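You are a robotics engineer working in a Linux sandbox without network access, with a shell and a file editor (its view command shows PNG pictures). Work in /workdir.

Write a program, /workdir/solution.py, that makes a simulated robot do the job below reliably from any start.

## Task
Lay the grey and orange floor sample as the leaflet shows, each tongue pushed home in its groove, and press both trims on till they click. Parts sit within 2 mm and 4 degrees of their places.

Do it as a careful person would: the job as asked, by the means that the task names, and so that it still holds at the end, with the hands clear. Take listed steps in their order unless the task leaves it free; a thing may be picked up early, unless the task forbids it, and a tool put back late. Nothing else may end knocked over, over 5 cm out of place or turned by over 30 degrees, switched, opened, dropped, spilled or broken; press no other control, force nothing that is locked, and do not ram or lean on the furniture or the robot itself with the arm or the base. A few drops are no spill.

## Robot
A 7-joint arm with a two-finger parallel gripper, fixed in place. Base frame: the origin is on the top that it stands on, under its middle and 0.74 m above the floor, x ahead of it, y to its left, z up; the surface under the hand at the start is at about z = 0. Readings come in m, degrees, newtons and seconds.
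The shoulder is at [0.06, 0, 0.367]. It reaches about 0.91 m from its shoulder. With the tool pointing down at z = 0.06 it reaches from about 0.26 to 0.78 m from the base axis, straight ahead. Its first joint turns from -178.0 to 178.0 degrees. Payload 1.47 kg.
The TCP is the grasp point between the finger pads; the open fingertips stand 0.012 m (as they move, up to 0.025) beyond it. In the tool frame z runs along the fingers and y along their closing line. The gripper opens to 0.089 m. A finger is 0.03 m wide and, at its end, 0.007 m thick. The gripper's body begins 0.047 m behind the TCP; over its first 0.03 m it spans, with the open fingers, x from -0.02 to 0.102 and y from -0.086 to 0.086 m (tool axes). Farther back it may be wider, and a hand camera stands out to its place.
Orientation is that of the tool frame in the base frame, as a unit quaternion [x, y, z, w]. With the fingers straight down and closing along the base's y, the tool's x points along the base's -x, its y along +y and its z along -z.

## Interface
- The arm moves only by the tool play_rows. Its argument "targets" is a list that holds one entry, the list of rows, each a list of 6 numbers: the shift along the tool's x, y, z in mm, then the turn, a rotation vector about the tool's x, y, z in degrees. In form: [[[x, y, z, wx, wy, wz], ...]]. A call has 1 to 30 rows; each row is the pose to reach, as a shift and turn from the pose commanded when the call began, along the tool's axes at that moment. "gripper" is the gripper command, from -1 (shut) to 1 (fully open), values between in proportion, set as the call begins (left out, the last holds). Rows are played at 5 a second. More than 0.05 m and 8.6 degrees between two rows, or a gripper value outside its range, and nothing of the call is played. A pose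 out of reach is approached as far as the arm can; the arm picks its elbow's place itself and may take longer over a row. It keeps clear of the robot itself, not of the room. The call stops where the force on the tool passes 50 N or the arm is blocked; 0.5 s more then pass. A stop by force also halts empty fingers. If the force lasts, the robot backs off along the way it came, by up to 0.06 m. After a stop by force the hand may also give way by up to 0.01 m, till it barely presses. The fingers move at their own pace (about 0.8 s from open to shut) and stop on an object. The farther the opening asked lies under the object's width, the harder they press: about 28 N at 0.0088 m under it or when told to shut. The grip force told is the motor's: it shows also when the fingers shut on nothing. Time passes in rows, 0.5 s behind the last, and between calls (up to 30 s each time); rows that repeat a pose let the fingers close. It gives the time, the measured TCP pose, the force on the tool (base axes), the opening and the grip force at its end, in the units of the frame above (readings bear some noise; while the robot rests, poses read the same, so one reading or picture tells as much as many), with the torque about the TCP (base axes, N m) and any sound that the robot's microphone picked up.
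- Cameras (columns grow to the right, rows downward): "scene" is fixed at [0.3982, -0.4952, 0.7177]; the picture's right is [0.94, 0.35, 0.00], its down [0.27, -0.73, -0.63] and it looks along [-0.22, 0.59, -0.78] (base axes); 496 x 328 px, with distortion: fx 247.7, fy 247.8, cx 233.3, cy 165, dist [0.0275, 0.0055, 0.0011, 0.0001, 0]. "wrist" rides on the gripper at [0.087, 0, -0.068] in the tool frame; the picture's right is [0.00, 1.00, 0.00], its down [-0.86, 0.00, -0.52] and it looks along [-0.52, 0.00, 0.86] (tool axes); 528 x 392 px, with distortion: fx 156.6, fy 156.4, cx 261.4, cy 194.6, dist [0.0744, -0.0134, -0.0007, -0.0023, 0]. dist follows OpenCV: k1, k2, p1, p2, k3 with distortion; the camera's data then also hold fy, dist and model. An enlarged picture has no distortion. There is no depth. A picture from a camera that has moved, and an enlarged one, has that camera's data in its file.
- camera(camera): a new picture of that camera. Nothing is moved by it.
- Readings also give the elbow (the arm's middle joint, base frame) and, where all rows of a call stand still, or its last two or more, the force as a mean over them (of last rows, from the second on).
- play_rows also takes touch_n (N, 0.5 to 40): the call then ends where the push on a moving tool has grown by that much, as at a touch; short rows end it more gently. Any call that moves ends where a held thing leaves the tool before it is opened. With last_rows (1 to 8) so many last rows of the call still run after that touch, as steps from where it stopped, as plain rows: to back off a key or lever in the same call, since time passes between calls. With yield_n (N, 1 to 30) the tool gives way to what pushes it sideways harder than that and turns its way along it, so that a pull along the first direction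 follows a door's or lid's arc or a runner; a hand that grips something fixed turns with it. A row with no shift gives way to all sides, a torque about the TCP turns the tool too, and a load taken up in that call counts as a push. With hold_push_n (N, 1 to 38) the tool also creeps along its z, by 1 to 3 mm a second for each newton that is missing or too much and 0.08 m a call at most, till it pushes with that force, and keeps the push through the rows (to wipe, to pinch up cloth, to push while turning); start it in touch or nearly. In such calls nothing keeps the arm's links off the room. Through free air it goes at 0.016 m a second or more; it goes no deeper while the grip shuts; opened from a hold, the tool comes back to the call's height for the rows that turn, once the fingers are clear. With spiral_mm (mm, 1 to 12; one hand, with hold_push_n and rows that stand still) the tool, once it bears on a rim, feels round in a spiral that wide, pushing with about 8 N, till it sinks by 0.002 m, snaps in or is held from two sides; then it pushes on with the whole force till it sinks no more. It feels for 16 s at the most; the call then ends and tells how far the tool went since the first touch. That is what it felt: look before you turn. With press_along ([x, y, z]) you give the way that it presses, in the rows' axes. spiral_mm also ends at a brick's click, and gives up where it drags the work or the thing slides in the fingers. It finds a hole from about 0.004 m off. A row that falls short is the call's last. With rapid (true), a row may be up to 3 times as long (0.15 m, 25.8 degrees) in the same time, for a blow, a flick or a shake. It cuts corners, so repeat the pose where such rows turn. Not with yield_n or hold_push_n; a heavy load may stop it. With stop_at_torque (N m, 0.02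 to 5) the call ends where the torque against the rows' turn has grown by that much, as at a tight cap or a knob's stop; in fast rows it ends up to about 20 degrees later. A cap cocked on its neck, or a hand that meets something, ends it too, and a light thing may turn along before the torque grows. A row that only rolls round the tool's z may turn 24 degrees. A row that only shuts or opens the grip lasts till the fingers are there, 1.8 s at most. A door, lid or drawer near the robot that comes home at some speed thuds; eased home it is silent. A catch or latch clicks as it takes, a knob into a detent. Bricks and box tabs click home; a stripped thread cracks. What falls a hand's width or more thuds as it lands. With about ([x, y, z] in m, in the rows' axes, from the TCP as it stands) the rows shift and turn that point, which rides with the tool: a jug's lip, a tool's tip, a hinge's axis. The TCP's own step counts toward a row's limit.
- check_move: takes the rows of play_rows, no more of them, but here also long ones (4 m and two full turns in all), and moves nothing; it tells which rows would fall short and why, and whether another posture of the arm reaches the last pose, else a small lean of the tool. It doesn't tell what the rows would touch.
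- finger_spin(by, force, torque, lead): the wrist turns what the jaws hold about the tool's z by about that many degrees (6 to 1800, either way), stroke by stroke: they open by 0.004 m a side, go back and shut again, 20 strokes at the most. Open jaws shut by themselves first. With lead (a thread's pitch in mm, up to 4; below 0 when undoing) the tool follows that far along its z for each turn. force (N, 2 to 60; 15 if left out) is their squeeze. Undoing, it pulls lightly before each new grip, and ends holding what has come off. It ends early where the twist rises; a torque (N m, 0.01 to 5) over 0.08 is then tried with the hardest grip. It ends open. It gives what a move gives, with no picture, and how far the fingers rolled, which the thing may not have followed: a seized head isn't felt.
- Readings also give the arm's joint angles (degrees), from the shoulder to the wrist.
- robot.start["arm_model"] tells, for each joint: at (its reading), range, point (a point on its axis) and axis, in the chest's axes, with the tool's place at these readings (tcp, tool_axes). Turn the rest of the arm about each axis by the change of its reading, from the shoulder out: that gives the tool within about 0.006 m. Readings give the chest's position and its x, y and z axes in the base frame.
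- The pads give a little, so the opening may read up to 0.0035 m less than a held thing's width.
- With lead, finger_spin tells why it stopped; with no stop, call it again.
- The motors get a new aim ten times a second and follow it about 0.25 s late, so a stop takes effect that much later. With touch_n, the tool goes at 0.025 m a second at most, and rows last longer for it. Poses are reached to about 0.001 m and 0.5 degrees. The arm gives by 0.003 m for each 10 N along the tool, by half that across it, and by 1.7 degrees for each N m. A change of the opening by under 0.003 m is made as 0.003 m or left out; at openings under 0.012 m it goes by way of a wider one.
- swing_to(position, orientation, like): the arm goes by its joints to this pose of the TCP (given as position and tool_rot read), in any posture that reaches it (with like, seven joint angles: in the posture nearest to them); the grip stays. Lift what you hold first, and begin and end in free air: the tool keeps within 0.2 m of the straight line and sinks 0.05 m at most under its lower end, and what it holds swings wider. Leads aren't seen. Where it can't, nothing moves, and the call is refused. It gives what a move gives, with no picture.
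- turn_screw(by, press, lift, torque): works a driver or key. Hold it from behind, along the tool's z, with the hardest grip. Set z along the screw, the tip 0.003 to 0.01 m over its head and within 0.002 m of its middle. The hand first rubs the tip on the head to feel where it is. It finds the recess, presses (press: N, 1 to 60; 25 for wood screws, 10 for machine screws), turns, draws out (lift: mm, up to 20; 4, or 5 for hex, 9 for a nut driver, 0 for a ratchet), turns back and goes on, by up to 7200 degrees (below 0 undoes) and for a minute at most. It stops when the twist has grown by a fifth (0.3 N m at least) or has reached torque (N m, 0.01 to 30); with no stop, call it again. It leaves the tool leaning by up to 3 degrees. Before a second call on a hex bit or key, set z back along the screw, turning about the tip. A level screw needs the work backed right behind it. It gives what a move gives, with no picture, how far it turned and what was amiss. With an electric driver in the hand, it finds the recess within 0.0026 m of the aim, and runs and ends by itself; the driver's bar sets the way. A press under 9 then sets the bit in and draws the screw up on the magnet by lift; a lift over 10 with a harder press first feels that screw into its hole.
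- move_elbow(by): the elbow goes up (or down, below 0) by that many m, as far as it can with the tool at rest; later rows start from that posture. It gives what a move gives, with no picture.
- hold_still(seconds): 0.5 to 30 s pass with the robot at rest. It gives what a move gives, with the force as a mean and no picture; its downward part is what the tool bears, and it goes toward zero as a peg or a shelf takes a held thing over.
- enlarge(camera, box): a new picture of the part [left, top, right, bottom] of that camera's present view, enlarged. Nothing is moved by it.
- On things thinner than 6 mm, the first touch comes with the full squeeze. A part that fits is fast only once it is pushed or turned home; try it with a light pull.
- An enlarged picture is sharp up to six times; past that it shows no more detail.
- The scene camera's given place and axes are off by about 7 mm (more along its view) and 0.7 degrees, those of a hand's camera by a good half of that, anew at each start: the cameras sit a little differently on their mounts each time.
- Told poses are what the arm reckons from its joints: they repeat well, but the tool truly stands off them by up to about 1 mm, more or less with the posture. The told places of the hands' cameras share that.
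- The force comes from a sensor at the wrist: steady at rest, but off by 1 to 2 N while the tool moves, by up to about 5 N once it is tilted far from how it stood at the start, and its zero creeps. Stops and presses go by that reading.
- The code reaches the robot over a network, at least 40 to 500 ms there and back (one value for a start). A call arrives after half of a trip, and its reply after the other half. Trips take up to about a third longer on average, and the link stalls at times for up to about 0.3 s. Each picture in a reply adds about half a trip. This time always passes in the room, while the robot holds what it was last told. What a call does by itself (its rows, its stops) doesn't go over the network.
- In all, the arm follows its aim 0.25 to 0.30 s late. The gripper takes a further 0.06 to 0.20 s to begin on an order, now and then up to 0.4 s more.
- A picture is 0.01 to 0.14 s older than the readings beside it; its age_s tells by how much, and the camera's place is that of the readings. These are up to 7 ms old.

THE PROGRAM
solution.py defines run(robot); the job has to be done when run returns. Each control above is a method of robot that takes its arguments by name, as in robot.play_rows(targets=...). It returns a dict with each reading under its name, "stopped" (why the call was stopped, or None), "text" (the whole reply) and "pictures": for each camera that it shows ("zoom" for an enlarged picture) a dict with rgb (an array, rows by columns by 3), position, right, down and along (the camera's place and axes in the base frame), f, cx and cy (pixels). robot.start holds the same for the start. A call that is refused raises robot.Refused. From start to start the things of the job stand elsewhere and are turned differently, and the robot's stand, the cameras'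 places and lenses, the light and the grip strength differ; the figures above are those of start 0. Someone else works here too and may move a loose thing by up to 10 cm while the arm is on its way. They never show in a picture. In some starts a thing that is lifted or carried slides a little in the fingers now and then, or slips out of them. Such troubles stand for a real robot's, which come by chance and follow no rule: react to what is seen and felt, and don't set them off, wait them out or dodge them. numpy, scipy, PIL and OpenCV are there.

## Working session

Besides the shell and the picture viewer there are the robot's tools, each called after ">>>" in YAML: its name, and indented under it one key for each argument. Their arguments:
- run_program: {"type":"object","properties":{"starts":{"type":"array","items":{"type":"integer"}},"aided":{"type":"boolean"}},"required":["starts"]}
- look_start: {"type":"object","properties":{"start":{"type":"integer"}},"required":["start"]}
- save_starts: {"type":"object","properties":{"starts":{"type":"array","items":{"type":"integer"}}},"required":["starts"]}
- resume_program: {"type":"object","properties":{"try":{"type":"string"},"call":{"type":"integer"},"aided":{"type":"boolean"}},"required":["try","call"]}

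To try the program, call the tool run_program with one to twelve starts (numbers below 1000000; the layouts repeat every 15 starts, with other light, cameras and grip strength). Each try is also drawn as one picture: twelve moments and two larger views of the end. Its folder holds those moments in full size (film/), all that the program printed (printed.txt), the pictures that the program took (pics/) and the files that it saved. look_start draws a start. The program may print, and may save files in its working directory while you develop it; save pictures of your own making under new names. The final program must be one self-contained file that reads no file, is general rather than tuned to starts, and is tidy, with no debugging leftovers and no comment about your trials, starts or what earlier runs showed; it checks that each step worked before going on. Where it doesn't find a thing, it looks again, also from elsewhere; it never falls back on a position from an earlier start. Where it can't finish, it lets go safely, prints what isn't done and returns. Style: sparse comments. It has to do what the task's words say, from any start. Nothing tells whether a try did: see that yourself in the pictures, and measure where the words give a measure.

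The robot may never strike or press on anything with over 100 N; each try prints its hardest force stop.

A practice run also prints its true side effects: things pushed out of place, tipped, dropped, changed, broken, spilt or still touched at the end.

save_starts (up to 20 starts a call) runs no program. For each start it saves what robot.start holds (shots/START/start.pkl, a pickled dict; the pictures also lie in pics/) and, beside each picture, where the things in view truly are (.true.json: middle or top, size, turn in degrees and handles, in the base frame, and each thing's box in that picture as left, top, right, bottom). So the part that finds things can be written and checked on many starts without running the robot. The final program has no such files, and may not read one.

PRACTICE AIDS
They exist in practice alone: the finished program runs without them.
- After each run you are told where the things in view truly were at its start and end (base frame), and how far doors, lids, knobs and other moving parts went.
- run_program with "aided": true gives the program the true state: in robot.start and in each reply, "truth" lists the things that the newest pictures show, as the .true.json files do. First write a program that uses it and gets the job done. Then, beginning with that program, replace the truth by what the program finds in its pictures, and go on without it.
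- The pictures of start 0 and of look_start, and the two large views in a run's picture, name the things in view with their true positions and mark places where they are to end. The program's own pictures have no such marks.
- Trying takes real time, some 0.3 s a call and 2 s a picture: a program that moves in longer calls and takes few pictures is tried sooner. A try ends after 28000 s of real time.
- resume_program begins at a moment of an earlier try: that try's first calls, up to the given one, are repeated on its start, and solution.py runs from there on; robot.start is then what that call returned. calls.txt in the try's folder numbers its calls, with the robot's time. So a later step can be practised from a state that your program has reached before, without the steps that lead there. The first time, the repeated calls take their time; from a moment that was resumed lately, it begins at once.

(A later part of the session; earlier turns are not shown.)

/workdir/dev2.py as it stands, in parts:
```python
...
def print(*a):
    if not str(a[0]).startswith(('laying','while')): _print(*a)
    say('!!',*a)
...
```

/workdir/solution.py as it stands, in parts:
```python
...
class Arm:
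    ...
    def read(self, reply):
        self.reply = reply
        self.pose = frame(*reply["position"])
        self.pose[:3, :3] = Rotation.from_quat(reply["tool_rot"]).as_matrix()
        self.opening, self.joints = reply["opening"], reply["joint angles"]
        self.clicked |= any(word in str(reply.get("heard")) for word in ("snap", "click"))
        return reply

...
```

View /workdir/runs/060_start235/film.png

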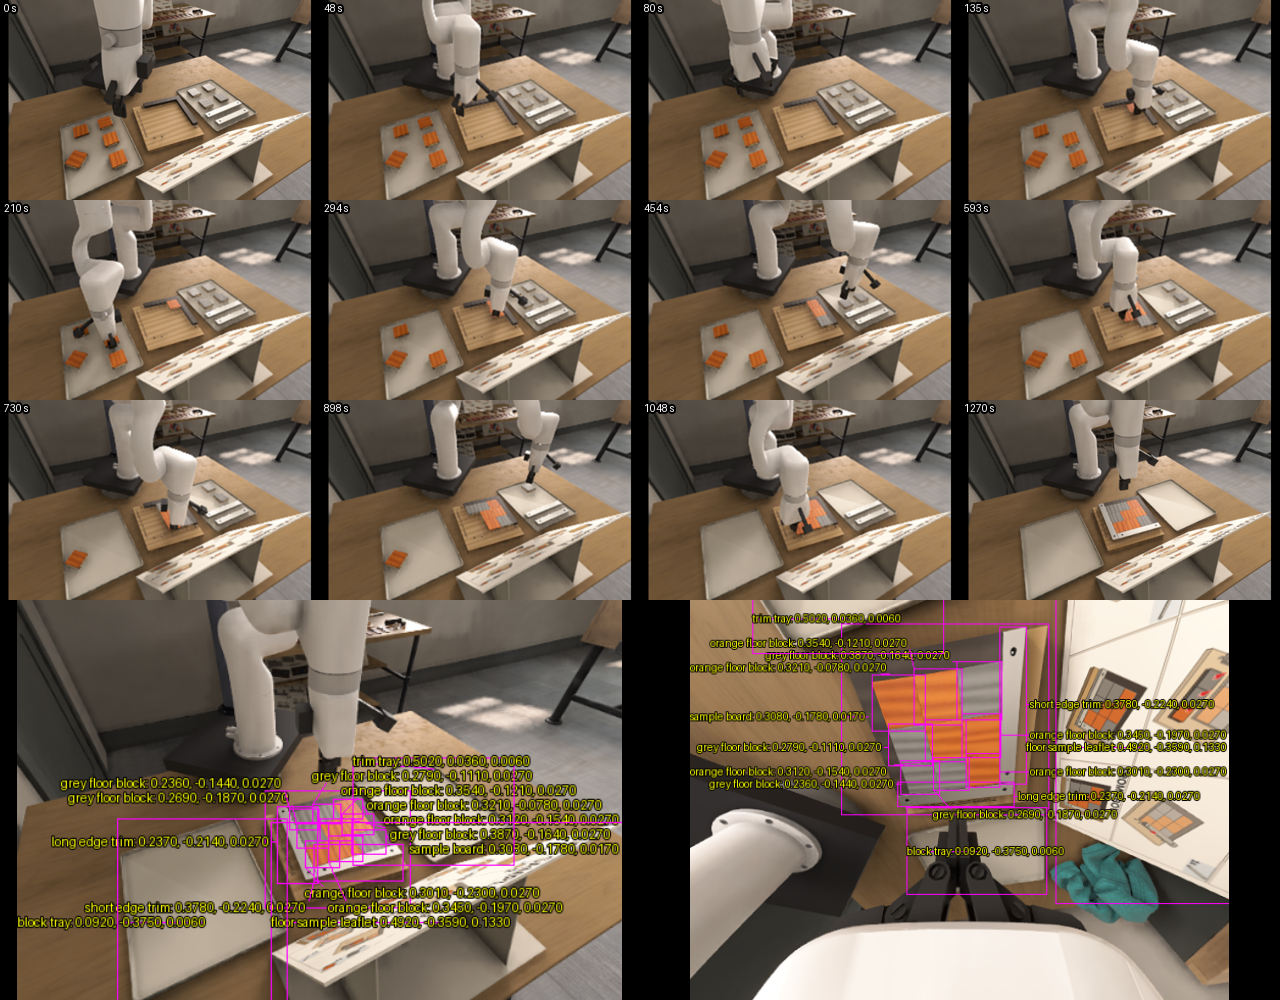

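```bash
cd /workdir && cat src/p3_job.py
```

```text
# ---------------------------------------------------------------- the job

def steps():
    """Each part with its pose on the board, in the leaflet's order."""
    blocks = [(PATTERN[row][col], frame(-0.069 + SIDE * col, 0.069 - SIDE * row, FLOOR_Z))
              for row in range(3) for col in range(3)]
    return blocks + [("short", frame(0.0785, 0.027, FLOOR_Z, 90)), ("long", frame(-0.015, -0.0785, FLOOR_Z))]


def between_pins(place):
    return place[0, 3] > 0.03 and place[1, 3] < -0.03


def outward(kind, distance):
    """A shift on the board that takes a trim away from the floor's edge and leaves a block where it is."""
    return frame(distance * (kind == "short"), -distance * (kind == "long"))


def landings(kind, place, turn):
    """Where on the board a part may be set down that is gripped with this turn."""
    if on_edge(kind):
        return [frame(-0.015, 0.015, FLOOR_Z + TRIM, yaw) @ twist([0, 0, 0, 40, 0, 0]) for yaw in range(0, 360, 90)]
    if kind not in TONES:
        return [outward(kind, 0.0006) @ place @ frame(yaw=yaw) for yaw in (0, 180)]
    if between_pins(place):
        return [] if turn % 180 else [place @ frame(0.0053, -0.022, 0, -4)]
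    return [place @ (frame(0.022, -0.009) if turn % 180 else frame(0.009, -0.022))]


def square(point, half):
    return point + corners((-half, half), (-half, half), [0])


def overlap(a, b):
    """Whether two sightings (merit, kind, pose) are of the same thing."""
    return norm((a[2] - b[2])[:2, 3]) < 0.02


def level_at(T, z):
    return abs(T[2, 3] - z) < 0.0005 and T[2, 2] > 0.9999


def lowest(kind, T):
    return apply(T, outline(kind))[:, 2].min()


class Job:
    def __init__(self, robot):
        self.robot, self.arm = robot, Arm(robot)
        self.eye = inv(self.arm.pose) @ camera_pose(robot.start["pictures"]["wrist"])
        self.mount = np.eye(4)
        self.board = self.wood = self.source = self.last_held = None
        self.failures, self.dice = 0, np.random.default_rng(0)
        self.laid, self.stock, self.leads, self.vacant, self.blocked = [], [], [], [], []

    # ------------------------------------------------------------ looking

    def look(self, points=None, camera="wrist"):
        """A picture enlarged to these points, with the hand masked out."""
        arm, lens = self.arm, self.robot.start["pictures"][camera]
        low, high = np.zeros(2), np.array(lens["rgb"].shape[1::-1])
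        if points is not None:
            local = apply(inv(arm.pose @ self.eye @ self.mount), points)
            ray = local[:, :2] / np.maximum(local[:, 2:], 0.3 * norm(local, axis=1, keepdims=True))
            r2 = np.minimum((ray ** 2).sum(axis=1, keepdims=True), 3)
            bulge = 1 + lens["dist"][0] * r2 + lens["dist"][1] * r2 ** 2
            pixels = lens["f"] * ray * bulge + [lens["cx"], lens["cy"]]
            low, high = np.clip(pixels.min(axis=0), 0, high - 30), np.clip(pixels.max(axis=0), 30, high)
        reply = self.robot.enlarge(camera=camera, box=[int(v) for v in (*low, *np.ceil(high))])
        view = View(reply["pictures"]["zoom"], self.mount if camera == "wrist" else np.eye(4))
        if camera == "wrist":
            for box in hand_boxes(arm.opening):
                view.hide(apply(arm.pose, box))
        return view

    def look_at(self, kind, T, margin):
        rim = outline(kind)
        return self.look(apply(T, rim + margin * np.sign(rim) * [1, 1, 0]))

    def look_at_board(self):
        view = self.look(square(apply(self.board, (0, 0, BOARD_Z)), 0.16))
        if self.arm.load:
            kind, held = self.arm.load
            view.hide(apply(self.arm.pose @ held, outline(kind) * [1.12, 1.12, 1]))
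        return view

    def cost(self, T, opening, load=None):
        """The arm's strain, a price on straying into unseen room, and some chance after a failure."""
        stray = norm((T[:3, 3] - WRIST * T[:3, 2] - self.board[:3, 3])[:2])
        chance = 0.2 * self.failures * self.dice.random()
        return self.arm.strain(T, opening, load) + 10 * max(0, stray - 0.42) + chance

    def hover(self, point, height, aim=8, side=0.0, roll=None):
        """Brings the wrist camera over point, which then lies aim degrees behind the plumb line."""
        arm, options = self.arm, []
        wanted, weight = (arm.here()[3], 1 / 900) if roll is None else (roll, 1 / 80)
        for heading, lean, ease in product(range(0, 360, 15), (0, 15, 30), (0, 1, 2)):
            ahead = height * np.tan(np.radians(aim and aim - lean)) - 0.03 * ease
            eye = point + ahead * unit(heading) + side * (1 - ease / 2) * unit(heading + 90)
            T = hand((0, 0, 0), heading, lean)
            T[:3, 3] = eye + [0, 0, height + 0.02 * ease] - (T @ self.eye @ self.mount)[:3, 3]
            price = weight * abs(polar(T)[3] - wanted) + lean / 40 + 0.8 * ease
            options.append((self.cost(T, arm.opening, arm.load) + price, T, ()))
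        for _ in range(2):
            if arm.twisted() and not arm.load:
                arm.unwind()
            arm.travel_to_best(options, LOW)
            if arm.load or not arm.twisted():
                break
        arm.tuck_elbow()

    def rise_high(self):
        if self.arm.pose[2, 3] < HIGH:
            self.arm.slide(frame(z=HIGH - self.arm.pose[2, 3]) @ self.arm.pose, 0.03)

    def glimpse_board(self):
        """Yields likely poses of the board, seen from one place after another."""
        arm = self.arm
        self.rise_high()
        spots = [np.r_[share * arm.here()[0], 0.34, HIGH + 0.03, roll, 0, 10, 0]
                 for share, roll in ((1, 0), (0.5, 60), (0.5, -60), (0, 0))]
        for spot in [None, *spots]:
            if spot is None or arm.travel(unpolar(spot), HIGH):
                seen = [find_board(self.look(camera=camera), (0.4, 0), 0.62) for camera in ("scene", "wrist")]
                for value, T in sorted(seen, key=lambda s: -s[0]):
                    if value > 0.38 and 0.15 < norm((T[:3, 3] - SHOULDER)[:2]) < 0.8:
                        yield T

    def survey(self):
        """Finds the board and the leaflet from high above."""
        arm = self.arm
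        for board in self.glimpse_board():
            views, leaflet_merit = [], 0
            azimuth, radius = polar(hand(board[:3, 3], 0))[:2]
            first = 90 if arm.here()[3] > 0 else -90
            for roll, lean in ((first, 0), (0, 0), (-first, 0), (-first / 2, 25), (first / 2, 25)):
                spot = np.r_[azimuth, np.clip(radius - 0.03, 0.33, 0.6), HIGH + lean / 1000, roll, 0, lean, 0]
                if not arm.travel(unpolar(spot), HIGH):
                    continue
                views.append(self.look())
                if self.board is None:
                    view = self.look(square(board[:3, 3], 0.2))
                    value, T = find_board(view, board[:3, 3], 0.12)
                    if value > 0.4:
                        self.board, self.wood = frame(z=-T[2, 3]) @ T, board_colours(view, T)[0]
                if len(views) >= 3 and self.board is not None:
                    _, self.board = calibrate(views, self.board)
                    leaflet_merit, arm.leaflet = find_leaflet(views, self.board)
                    if leaflet_merit > 0.36:
                        return
            if leaflet_merit > 0.28:
                return
            self.board = arm.leaflet = None
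        raise Trouble("the board or the leaflet is not to be seen")

    def calibrate(self):
        """Learns how the wrist camera truly sits, from pictures of the board from six places."""
        first = 100 if self.arm.here()[3] > 0 else -100
        for _ in range(2):
            views, self.mount = [], np.eye(4)
            for i, roll in enumerate((first, first, 0, 0, -first, -first)):
                side = 0.1 if i % 4 in (0, 3) else -0.1
                self.hover(apply(self.board, (0, 0, BOARD_Z)), (0.17, 0.23)[i % 2], side=side, roll=roll)
                views.append(self.look_at_board())
            self.mount, self.board = calibrate(views, self.board)
            if min(most_show(view, board_edges(6), self.board) for view in views) > 0.36:
                return
            self.overview()
            first = -first
        raise Trouble("the pictures of the board disagree")

    def track_board(self, view):
        """Follows small shifts of the board; tells whether it still is where it was thought to be."""
        edges = board_edges(6, self.laid)
        T = fit([view], edges, self.board, flat(0.0015, 0.5, 0.0004))
        if most_show(view, edges, T) < 0.3:
            return False
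        half_way = self.arm.load and gap(self.board, T)[0] < 0.002
        self.board = self.board @ twist(untwist(inv(self.board) @ T) / 2) if half_way else T
        return True

    def overview(self):
        """Looks at the board from above and finds it anew if it has been moved."""
        for roll in (None, 0, 80, -80):
            if roll is not None:
                self.hover(apply(self.board, (0, 0, BOARD_Z)), 0.4, 12, roll=roll)
                value, T = find_board(self.look(square(self.board[:3, 3], 0.3)), self.board[:3, 3], 0.16, self.laid)
                if value > 0.3:
                    self.board = frame(z=-T[2, 3]) @ T
            self.hover(apply(self.board, (0, 0, BOARD_Z)), 0.27, 14)
            if self.track_board(self.look_at_board()):
                return
        raise Trouble("the board is not to be seen")

    def on_board(self, T):
        return abs(apply(inv(self.board), T[:3, 3])[:2]).max() < 0.14

    def is_free(self, T):
        """Whether a part's middle can be at T, outside the board, the fence and what is laid."""
        x, y, z = apply(inv(self.board) @ T, (0, 0, -THICK / 2))
        built = x < -0.096 and y > -0.066 or y > 0.096 and x < 0.066
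        built |= any((abs(apply(inv(P), (x, y, z))[:2]) < np.array(SIZES[k]) / 2 + 0.002).all() for k, P in self.laid)
        return max(abs(x), abs(y)) > 0.12 or z > (FLOOR_Z if built else BOARD_Z)

    def spot_parts(self, view, kind, spot, half, rests):
        """Sightings of loose parts; those that line up with a laid part count for less."""
        eye, found = view.pose[:3, 3], []
        for value, T in find_parts(view, kind, spot, half, rests, self.wood, self.is_free):
            behind = apply(inv(self.board), T[:3, 3] + (eye - T[:3, 3]) * (FLOOR_Z - T[2, 3]) / (eye[2] - T[2, 3]))
            lined_up = any(k == kind and norm(place[:3, 3] - behind) < 0.009 for k, place in self.laid)
            if self.arm.distance(np.linspace(T[:3, 3], eye, 40)).min() > 0:
                found.append((value / 2 if lined_up else value, kind, T))
        return found

    def scan(self, spot, kind, roll=None):
        """Notes the loose parts round a spot; the kind sought is looked for on top of things, too."""
        self.hover(np.r_[spot[:2], TRAY_Z + THICK], 0.38, roll=roll)
        view = self.look(square(np.r_[spot[:2], TRAY_Z], 0.22))
        found, fresh = [], []
        for k in {kind, *(k for k, _ in steps()[len(self.laid):])}:
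            found += self.spot_parts(view, k, spot, 0.24, RESTS if k == kind else [TRAY_Z])
        for entry in sorted(found, key=lambda f: -f[0]):
            if not any(overlap(entry, other) for other in fresh):
                fresh.append(entry)
        self.stock = fresh + [old for old in self.stock if not any(overlap(old, new) for new in fresh)]

    def examine(self, kind, guess):
        """The pose of a part near guess, from close above, or None. What lies oddly is seen from three sides."""
        block, edges = kind in TONES, part_edges(kind)
        height, roll = (0.19 if block else 0.26), (None, None, 40, -40, 100, -100)[self.failures % 6]
        self.hover(guess[:3, 3], height, 0 if block else 8, roll=roll)
        views = [self.look_at(kind, guess, 0.035)]
        found = self.spot_parts(views[0], kind, guess[:3, 3], 0.03, RESTS)
        if not found:
            return None
        T = lie(views, kind, max(found, key=lambda f: f[0])[2])
        unclear = merit(views, edges, T) < 0.45 or (block and abs(tongue_sign(views[0], T, self.wood)) < 0.3)
        if unclear or not level_at(T, TRAY_Z + THICK):
            for side in (0.07, -0.07):
                self.hover(T[:3, 3], height, side=side)
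                views.append(self.look_at(kind, T, 0.02))
                T = lie(views, kind, T)
        if merit(views, edges, T) < (0.35 if block else 0.45) or not self.is_free(T):
            return None
        sign = np.mean([tongue_sign(view, T, self.wood) for view in views]) if block else 1
        if block and self.last_held is not None and gap(T, self.last_held)[0] < 0.08 and self.on_board(T):
            sign += 0.6 * T[:3, 0] @ self.last_held[:3, 0]
        return T @ frame(yaw=180 * (sign < 0)) if abs(sign) > 0.05 else None

    def find(self, kind):
        """The pose of a loose part of this kind; what lies on the board comes first."""
        def rank(entry):
            value, _, T = entry
            if self.on_board(T):
                return value > 0.45, True, value
            awkward = sum(gap(T, B)[0] < 0.02 for B in self.blocked)
            return value > 0.45, False, abs(norm((T[:3, 3] - SHOULDER)[:2]) - 0.45) - awkward

        side, middle = (1 if kind == "orange" else -1), self.board[:3, 3]
        spots = [*apply(self.arm.leaflet, [(0.29 * s, -0.175, 0) for s in (side, -side)]), middle]
        spots += [middle + 0.3 * unit(bearing(self.arm.leaflet[:, 1]) + a) for a in (140, -140, 60, -60, 180)]
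        misses = []
        for _ in range(30):
            known = [e for e in self.stock if e[1] == kind and sum(overlap(e, miss) for miss in misses) < 2]
            if self.leads:
                self.scan(self.leads.pop(), kind)
            elif known:
                best = max(known, key=rank)
                self.stock = [entry for entry in self.stock if entry is not best]
                T = self.examine(kind, best[2])
                if T is not None:
                    return T
                if best[0] > 0.45 and not any(overlap(best, miss) for miss in misses):
                    self.leads.append(best[2][:3, 3])
                misses.append(best)
            elif spots:
                spot = spots.pop(0)
                if self.arm.distance(spot[None])[0] > 0.03 and norm((spot - SHOULDER)[:2]) < 0.8:
                    self.scan(spot, kind, (None, 60, -60)[self.failures % 3])
            else:
                break
        raise NotSeen("none is to be seen")

    # ------------------------------------------------------------ handling

    def crowding(self, kind, T, side):
        """Signs that a finger has no room on a side of the part: failed grips, or the board and what is on it."""
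        spots = [T @ frame(yaw=side) @ frame(SIZES[kind][1] / 2 + 2 * FINGER, y) for y in (-0.015, 0.015)]
        failed = sum(gap(T, B)[0] < 0.02 and abs(B[:3, 1] @ spots[0][:3, 0]) > 0.7 for B in self.blocked)
        return failed + 2 * (not all(map(self.is_free, spots)))
< truncated lines 291-309 >
... T)[:, 0]), 0, local)
        if not arm.feel(frame(z=-0.004) @ start, creep=0.008):
            raise Trouble("the part is no longer where it was")
        arm.play(arm.line(arm.pose, frame(*stroke) @ arm.pose, 0.005), hold_push_n=6)
        arm.rise(0.03)

    def plans(self, kind, T, place, view):
        """Ways to grip the part at T and to set it down, with their costs."""
        block = kind in TONES
        width, depth = (SIDE + TONGUE, 0.012) if block else (SIZES[kind][1], 0.006)
        opening, plans = width + 0.011, []
        near = [V for V in self.vacant if 0.3 < norm((V[:3, 3] - SHOULDER)[:2]) < 0.62][:2]
        for turn, lean, shift in product(range(0, 360, 90 if block else 180), (0, 10, -10, 18, -18, 25, -25, 32, 40),
                                         (0,) if block else (0, -0.025, 0.025)):
            middle = np.array([-TONGUE / 2, TONGUE / 2, 0] if block else [shift, 0, 0])
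            grip = stance(middle, turn, lean, width, depth)
            load = (kind, inv(grip))
            price = self.cost(T @ grip, opening) + self.cost(frame(z=0.035) @ T @ grip, opening)
            if not np.isfinite(price):
                continue
            price += abs(lean) / 25 + 40 * abs(shift) + self.arm.turn_cost(T @ grip)
            price += 3 * clutter(view, T @ frame(*middle, turn), opening)
            price += 3 * max(self.crowding(kind, T, turn + side) for side in (90, 270))
            goals = [(self.board @ L, L, 0) for L in landings(kind, place, turn)]
            if block:
                goals += [(V @ frame(yaw=yaw), None, 8) for V in near for yaw in range(0, 360, 90)]
            for goal, landing, extra in goals:
                turning = abs(polar(goal @ grip)[3] - polar(T @ grip)[3]) / 900
                plans.append((price + extra + turning + self.cost(goal @ grip, width, load), grip, goal, landing))
        return cheapest(plans, 12), opening

    def carry_pose(self, kind, T, held):
        """Tool pose that holds the part over T at carrying height."""
        return frame(z=max(CARRY_Z - lowest(kind, T), 0.02)) @ T @ inv(held)

    def pick(self, kind, T, place):
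        """Takes the part at T; returns where to set it down: on the board, or else (None) at a handier spot."""
        arm = self.arm
        plans, opening = self.plans(kind, T, place, self.look_at(kind, T, 0.025))
        options = []
        for price, grip, goal, landing in plans:
            start, end = (self.carry_pose(kind, P, inv(grip)) for P in (T, goal))
            carry = next(arm.routes(polar(start), polar(end), end[2, 3], opening - 0.011, (kind, inv(grip))), None)
            if carry:
                then = [T @ grip, start] + thinned(carry, 12) + [goal @ grip]
                options.append((price, frame(z=0.035) @ T @ grip, then, grip, goal, landing))
        self.leads.append(T[:3, 3])
        grip, goal, landing = arm.travel_to_best(options, LOW, opening)[3:]
        view, edges = self.look_at(kind, T, 0.015), part_edges(kind)
        now = fit([view], edges, T, flat(0.0015, 1, 0.0005))
        if seen_merit(view, edges, now) < 0.3 or gap(now, T)[0] > 0.005:
            raise Trouble("the part is no longer where it was")
        T = now
        self.blocked.append(frame(*(T - T @ grip)[:3, 3]) @ T @ grip)
        arm.slide(frame(z=0.016) @ T @ grip, 0.005, touch_n=GUARD)
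        if arm.feel(T @ grip):
            if arm.pose[2, 3] - (T @ grip)[2, 3] > (0.005 if kind in TONES else 0.002):
                raise Trouble("a finger came down on something")
            arm.rise(0.003)
        held = inv(grip) @ inv(T) @ frame(z=(T @ grip)[2, 3] - arm.pose[2, 3]) @ T
        arm.grip(0)
        if not self.holds(kind):
            raise Trouble("the fingers did not shut on the part alone")
        self.blocked.pop()
        arm.load, self.source = (kind, held), T
        arm.slide(self.carry_pose(kind, arm.pose @ held, held), 0.008)
        self.leads.pop()
        if kind in TONES and abs(T[2, 3] - TRAY_Z - THICK) < 0.002 and T[2, 2] > 0.999:
            self.vacant = [V for V in self.vacant if gap(V, T)[0] > 0.06] + [T]
        return goal, landing

    def holds(self, kind):
        return -0.004 < self.arm.opening - SIZES[kind][1] < (0.0048 if kind in TONES else 0.0015)

    def check_load(self):
        """Measures how the part sits in the fingers now."""
        arm = self.arm
        kind, held = arm.load
        if not self.holds(kind):
            raise Trouble("the part has left the fingers")
        T = arm.pose @ held
        square_on = frame(yaw=round((bearing(arm.pose[:, 1]) + 90 - bearing(T[:, 0])) / 90) * 90)
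        T = fit_held(self.look_at(kind, T, 0.012), kind, T @ square_on)
        if T is not None:
            arm.load = (kind, inv(arm.pose) @ T @ inv(square_on))

    def bring(self, goal):
        arm = self.arm
        above = self.carry_pose(arm.load[0], goal, arm.load[1])
        arm.travel_to_best([(0, above, ())], above[2, 3])

    def lower(self, goal, rest):
        """Lowers the load toward goal until it touches or its underside is at height rest; returns that height."""
        arm = self.arm
        kind, held = arm.load
        bottom = lowest(kind, goal)
        arm.slide(frame(z=FLOOR_Z + 0.004 - bottom) @ goal @ inv(held), 0.006)
        arm.feel(frame(z=rest - bottom) @ goal @ inv(held), creep=0.007)
        if not self.holds(kind):
            raise Trouble("the part has left the fingers")
        return lowest(kind, arm.pose @ held)

    def release(self):
        arm = self.arm
        self.last_held = arm.pose @ arm.load[1]
        arm.grip(arm.opening + 0.0075)
        arm.load = None
        arm.rise(0.024, 0.008)
        return self.last_held

    def set_down(self, kind, landing):
        """Carries the part to its landing on the board and lets go; returns its pose on the board."""
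        arm = self.arm
        rest, enough = (BOARD_Z - 0.003, BOARD_Z + 0.003) if kind in TONES else (PIN_Z - 0.0035, PIN_Z - 0.002)
        beside = outward(kind, -0.018) @ landing
        if arm.strain(self.carry_pose(kind, self.board @ beside, arm.load[1]), arm.opening, arm.load) == np.inf:
            beside = landing
        for nudge in (0, 0.001, -0.001, 0.002, -0.002):
            self.bring(self.board @ beside)
            self.check_load()
            if not self.track_board(self.look_at_board()):
                self.overview()
                self.bring(self.board @ beside)
                self.check_load()
            if self.lower(self.board @ frame(nudge) @ landing, rest) < enough:
                return inv(self.board) @ self.release()
            arm.rise(0.012, 0.006)
        raise Trouble("the part does not go down on the board")

    def touch_pose(self, point, heading, depth, stroke):
        """Brings the shut fingers over a point of the board; returns their pose down at it."""
        arm, options = self.arm, []
        for turn, lean in product((0, 180), (0, 10, -10, 20, -20)):
            T = self.board @ stance(point, heading + turn, lean, 0, depth)
            end = frame(*(self.board[:3, :3] @ stroke)) @ T
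            above = frame(z=depth + 0.007) @ T
            options.append((self.cost(T, 0) + self.cost(end, 0) + abs(lean) / 15 + arm.turn_cost(T), above, (T, end)))
        return arm.travel_to_best(options, FLOOR_Z + 0.007 + fingertip(0), 0)[2]

    def push_home(self, place, T):
        """Pushes the block at T on the board into the corner, side by side; tells whether it all went."""
        arm = self.arm
        offset = np.r_[(T - place)[:2, 3], 0]
        first = int(-offset[1] > offset[0])
        slack = 0.004 + SIDE / 2 * abs(T[1, 0])
        for axis in (first, 1 - first, first):
            outward = unit(-90 * axis)
            away = max(offset @ outward, 0) + slack
            offset[axis] = 0
            point = place[:3, 3] + offset + (SIDE / 2 + FINGER + away) * outward
            if between_pins(place) and axis == 0:
                point[1] += 0.013
            start, end = self.touch_pose(point, 90 - 90 * axis, 0.0045, -(away + 0.0025) * outward)
            if arm.press(start, creep=0.001) > 0.002:
                arm.rise(0.012, 0.006)
                return False
            short = arm.press(end, 3.5, 0.003, 0.005)
            back = frame(*(self.board[:3, :3] @ outward * 0.004)) @ arm.pose
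            arm.play([back, back, frame(z=0.006) @ back, frame(z=0.0125) @ back])
            if short > 0.0045:
                return False
            slack = 0.005
        return True

    def press_home(self, kind, place):
        """Presses a trim down in the middle and by each pin; tells whether it has clicked."""
        arm = self.arm
        for along in (0, HOLES[kind] - 0.02, 0.02 - HOLES[kind]):
            start, _ = self.touch_pose(apply(place, (along, 0, 0)), bearing(place[:, 0]), 0, np.zeros(3))
            arm.feel(frame(z=-0.003) @ start, creep=0.007)
            force = 38 if along and not arm.clicked else 30
            arm.play(arm.line(arm.pose, frame(z=-0.016) @ arm.pose, 0.001), touch_n=force)
            arm.play(arm.line(arm.pose, frame(z=0.024) @ arm.pose, 0.006))
        return arm.clicked

    def inspect(self, kind, place):
        """From the overview: the pose on the board of the part at or beside its place, or None."""
        view, edges = self.look_at(kind, self.board @ place, 0.03), laid_edges(kind)
        guesses = [frame(x, -y) for x in (0, 0.009, 0.018) for y in (0, 0.009, 0.018)] if kind in TONES else [frame()]
        fits = [fit([view], edges, self.board @ guess @ place, flat(0.0025, 1.5)) for guess in guesses]
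        values = [seen_merit(view, edges, T) * likeness(view, kind, T, self.wood) for T in fits]
        return inv(self.board) @ fits[np.argmax(values)] if max(values) > 0.3 else None

    def tip_back(self, kind, place):
        """Takes a trim that has rolled onto its narrow side and lets it sink flat on the laid floor."""
        arm, lost = self.arm, self.last_held
        self.leads.append(lost[:3, 3])
        T = self.find(kind)
        # Its top faces the way it has rolled.
        rolled = (T - (self.board if self.on_board(T) else lost))[:3, 3]
        stroke = self.way_out(kind, T)
        if stroke is not None:
            self.drag(T, stroke)
            T = self.find(kind)
        goal, _ = self.pick(kind, T @ frame(yaw=180 * (rolled @ T[:3, 1] < 0)), place)
        self.bring(goal)
        self.lower(goal, FLOOR_Z - 0.003)
        arm.grip(arm.opening + 0.006)
        arm.load = None
        self.leads.append(goal[:3, 3])
        arm.slide(arm.pose @ frame(z=-0.025), 0.002)

    def fetch(self, kind, place):
        """Gets a part onto the board beside its place; returns its pose there."""
        for _ in range(4):
            try:
                T = self.find(kind)
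            except NotSeen:
                if kind in TONES or self.last_held is None:
                    raise
                self.tip_back(f"{kind} on edge", place)
                continue
            local, stroke = inv(self.board) @ T, self.way_out(kind, T)
            if pushable(kind, place, local):
                return local
            if stroke is not None:
                self.drag(T, stroke)
                continue
            goal, landing = self.pick(kind, T, place)
            if landing is not None:
                return self.set_down(kind, landing)
            self.bring(goal)
            self.check_load()
            self.lower(goal, lowest(kind, goal) - 0.003)
            self.stock.append((1, kind, self.release()))
        raise Trouble("no grip suits the place")

    def lay(self, kind, place):
        block, T = kind in TONES, self.fetch(kind, place)
        self.leads.append(apply(self.board, T[:3, 3]))
        for tolerance in (0.0012, 0.0016, 0.002, 0.002):
            pushed = block and self.push_home(place, T)
            self.overview()
            T = self.inspect(kind, place)
            if T is None or not pushable(kind, place, T):
                break
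            if pushed and seated(place, T, tolerance) if block else self.press_home(kind, place):
                self.leads.pop()
                return
        raise Trouble("the part is not home")

    def confirm(self):
        """Checks in a last picture that every part lies in its place."""
        self.overview()
        for kind, place in self.laid:
            view, T = self.look_at(kind, self.board @ place, 0.012), self.board @ place
            outlined = kind in TONES or merit([view], part_edges(kind), T, 0.0015) > 0.3
            if not outlined or likeness(view, kind, T, self.wood) < 0.3:
                raise Trouble(f"a {NAMES[kind]} is not seen in its place")

    def recover(self):
        """Puts back what the hand still holds, or notes where it was lost, and lifts the hand."""
        arm = self.arm
        if arm.load and self.holds(arm.load[0]):
            kind = arm.load[0]
            try:
                self.bring(self.source)
            except Trouble as trouble:
                print(f"setting the part down where it is: {trouble}")
            arm.feel(frame(z=-lowest(kind, arm.pose @ arm.load[1]) - 0.003) @ arm.pose)
            self.leads.append(self.release()[:3, 3])
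        elif arm.load:
            self.last_held, arm.load = arm.pose @ arm.load[1], None
            self.leads.append(self.last_held[:3, 3])
        elif arm.opening > 0.005 and arm.pose[2, 3] < 0.06:
            arm.grip(arm.opening + 0.006)
        if arm.pose[2, 3] < 0.08:
            arm.play(arm.line(arm.pose, frame(z=0.08 - arm.pose[2, 3]) @ arm.pose, 0.01))
        arm.tuck_elbow()

    def attempt(self, what, action, tries):
        for self.failures in range(tries):
            try:
                return action()
            except (Trouble, ValueError, self.robot.Refused) as trouble:
                print(f"{what}: {trouble}")
            try:
                self.recover()
                if self.failures % 3 == 2 or self.arm.elbow_aside() > ASTRAY:
                    self.arm.unwind()
            except (Trouble, self.robot.Refused) as trouble:
                print(f"while recovering: {trouble}")
        raise GiveUp(f"{what} failed {tries} times")

    def work(self):
        self.attempt("finding the board", self.survey, 2)
        self.attempt("measuring the board", self.calibrate, 3)
        for kind, place in steps():
            self.attempt(f"laying the {NAMES[kind]}", lambda: self.lay(kind, place), 9)
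            self.laid.append((kind, place))
            self.arm.clicked, self.last_held = False, None
        self.attempt("the last check", self.confirm, 3)


def run(robot):
    job = Job(robot)
    try:
        job.work()
        print("The floor sample is laid and both trims have clicked on.")
    except GiveUp as reason:
        left = ", ".join(NAMES[kind] for kind, _ in steps()[len(job.laid):])
        print(f"Stopped: {reason}. Not done: {left or 'the last check'}.")
```

```bash
cd /workdir && python - <<'EOF'
import ast,re,collections
src=open('solution.py').read(); t=ast.parse(src)
names=collections.Counter(re.findall(r'[A-Za-z_]\w*',src))
for n in ast.walk(t):
    if isinstance(n,(ast.FunctionDef,ast.ClassDef)) and names[n.name]<2 and n.name not in('run','__init__'): print('unused def',n.name)
for n in t.body:
    if isinstance(n,ast.Assign):
        for x in ast.walk(n.targets[0]):
            if isinstance(x,ast.Name) and names[x.id]<2: print('unused const',x.id)
    if isinstance(n,(ast.Import,ast.ImportFrom)):
        for a in n.names:
            if names[(a.asname or a.name)]<2: print('unused import',a.name)
for f in ast.walk(t):
    if isinstance(f,ast.FunctionDef):
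        st={x.id for x in ast.walk(f) if isinstance(x,ast.Name) and isinstance(x.ctx,ast.Store)}|{a.arg for a in f.args.args}
        ld={x.id for x in ast.walk(f) if isinstance(x,ast.Name) and isinstance(x.ctx,ast.Load)}
        u=st-ld-{'_','self'}
        if u: print(f.name,u)
EOF
grep -n "#" solution.py; grep -n "print(" solution.py; grep -niE "start [0-9]|trial|debug|earlier" solution.py; sed -n 288,312p src/p3_job.py
```

```text
42:# ---------------------------------------------------------------- geometry
134:# ---------------------------------------------------------------- arm
299:                # Leaning through a long roll would bring the hand in line with the forearm and throw the elbow.
403:# ---------------------------------------------------------------- pictures
814:# ---------------------------------------------------------------- the job
869:    # ------------------------------------------------------------ looking
1097:    # ------------------------------------------------------------ handling
1310:        # Its top faces the way it has rolled.
1380:                print(f"setting the part down where it is: {trouble}")
1397:                print(f"{what}: {trouble}")
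1403:                print(f"while recovering: {trouble}")
1420:        print("The floor sample is laid and both trims have clicked on.")
1423:        print(f"Stopped: {reason}. Not done: {left or 'the last check'}.")
        spots = [T @ frame(yaw=side) @ frame(SIZES[kind][1] / 2 + 2 * FINGER, y) for y in (-0.015, 0.015)]
        failed = sum(gap(T, B)[0] < 0.02 and abs(B[:3, 1] @ spots[0][:3, 0]) > 0.7 for B in self.blocked)
        return failed + 2 * (not all(map(self.is_free, spots)))

    def way_out(self, kind, T):
        """For a part that leaves the fingers no room, the stroke that draws it into the open; else None."""
        pairs = ((90, 270), (0, 180)) if kind in TONES else ((90, 270),)
        crowded = [[side for side in pair if self.crowding(kind, T, side) > 1] for pair in pairs]
        if not all(crowded):
            return None
        way = -sum(unit(bearing(T[:, 0]) + side) for sides in crowded for side in sides)
        if norm(way) > 0.5:
            return 0.018 * way
        lengthwise = unit(bearing(T[:, 0])) * SIZES[kind][0] / 2
        return lengthwise if lengthwise @ self.arm.leaflet[:3, 1] < 0 else -lengthwise

    def drag(self, T, stroke):
        """Draws the part at T along, with the shut fingers resting on it."""
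        arm, local = self.arm, stroke @ self.board[:3, :3]
        self.leads.append(T[:3, 3])
        point = apply(inv(self.board), T[:3, 3]) + 0.003 * unit(bearing(local))
        start, _ = self.touch_pose(point, bearing((inv(self.board) @ T)[:, 0]), 0, local)
        if not arm.feel(frame(z=-0.004) @ start, creep=0.008):
            raise Trouble("the part is no longer where it was")
        arm.play(arm.line(arm.pose, frame(*stroke) @ arm.pose, 0.005), hold_push_n=6)
```

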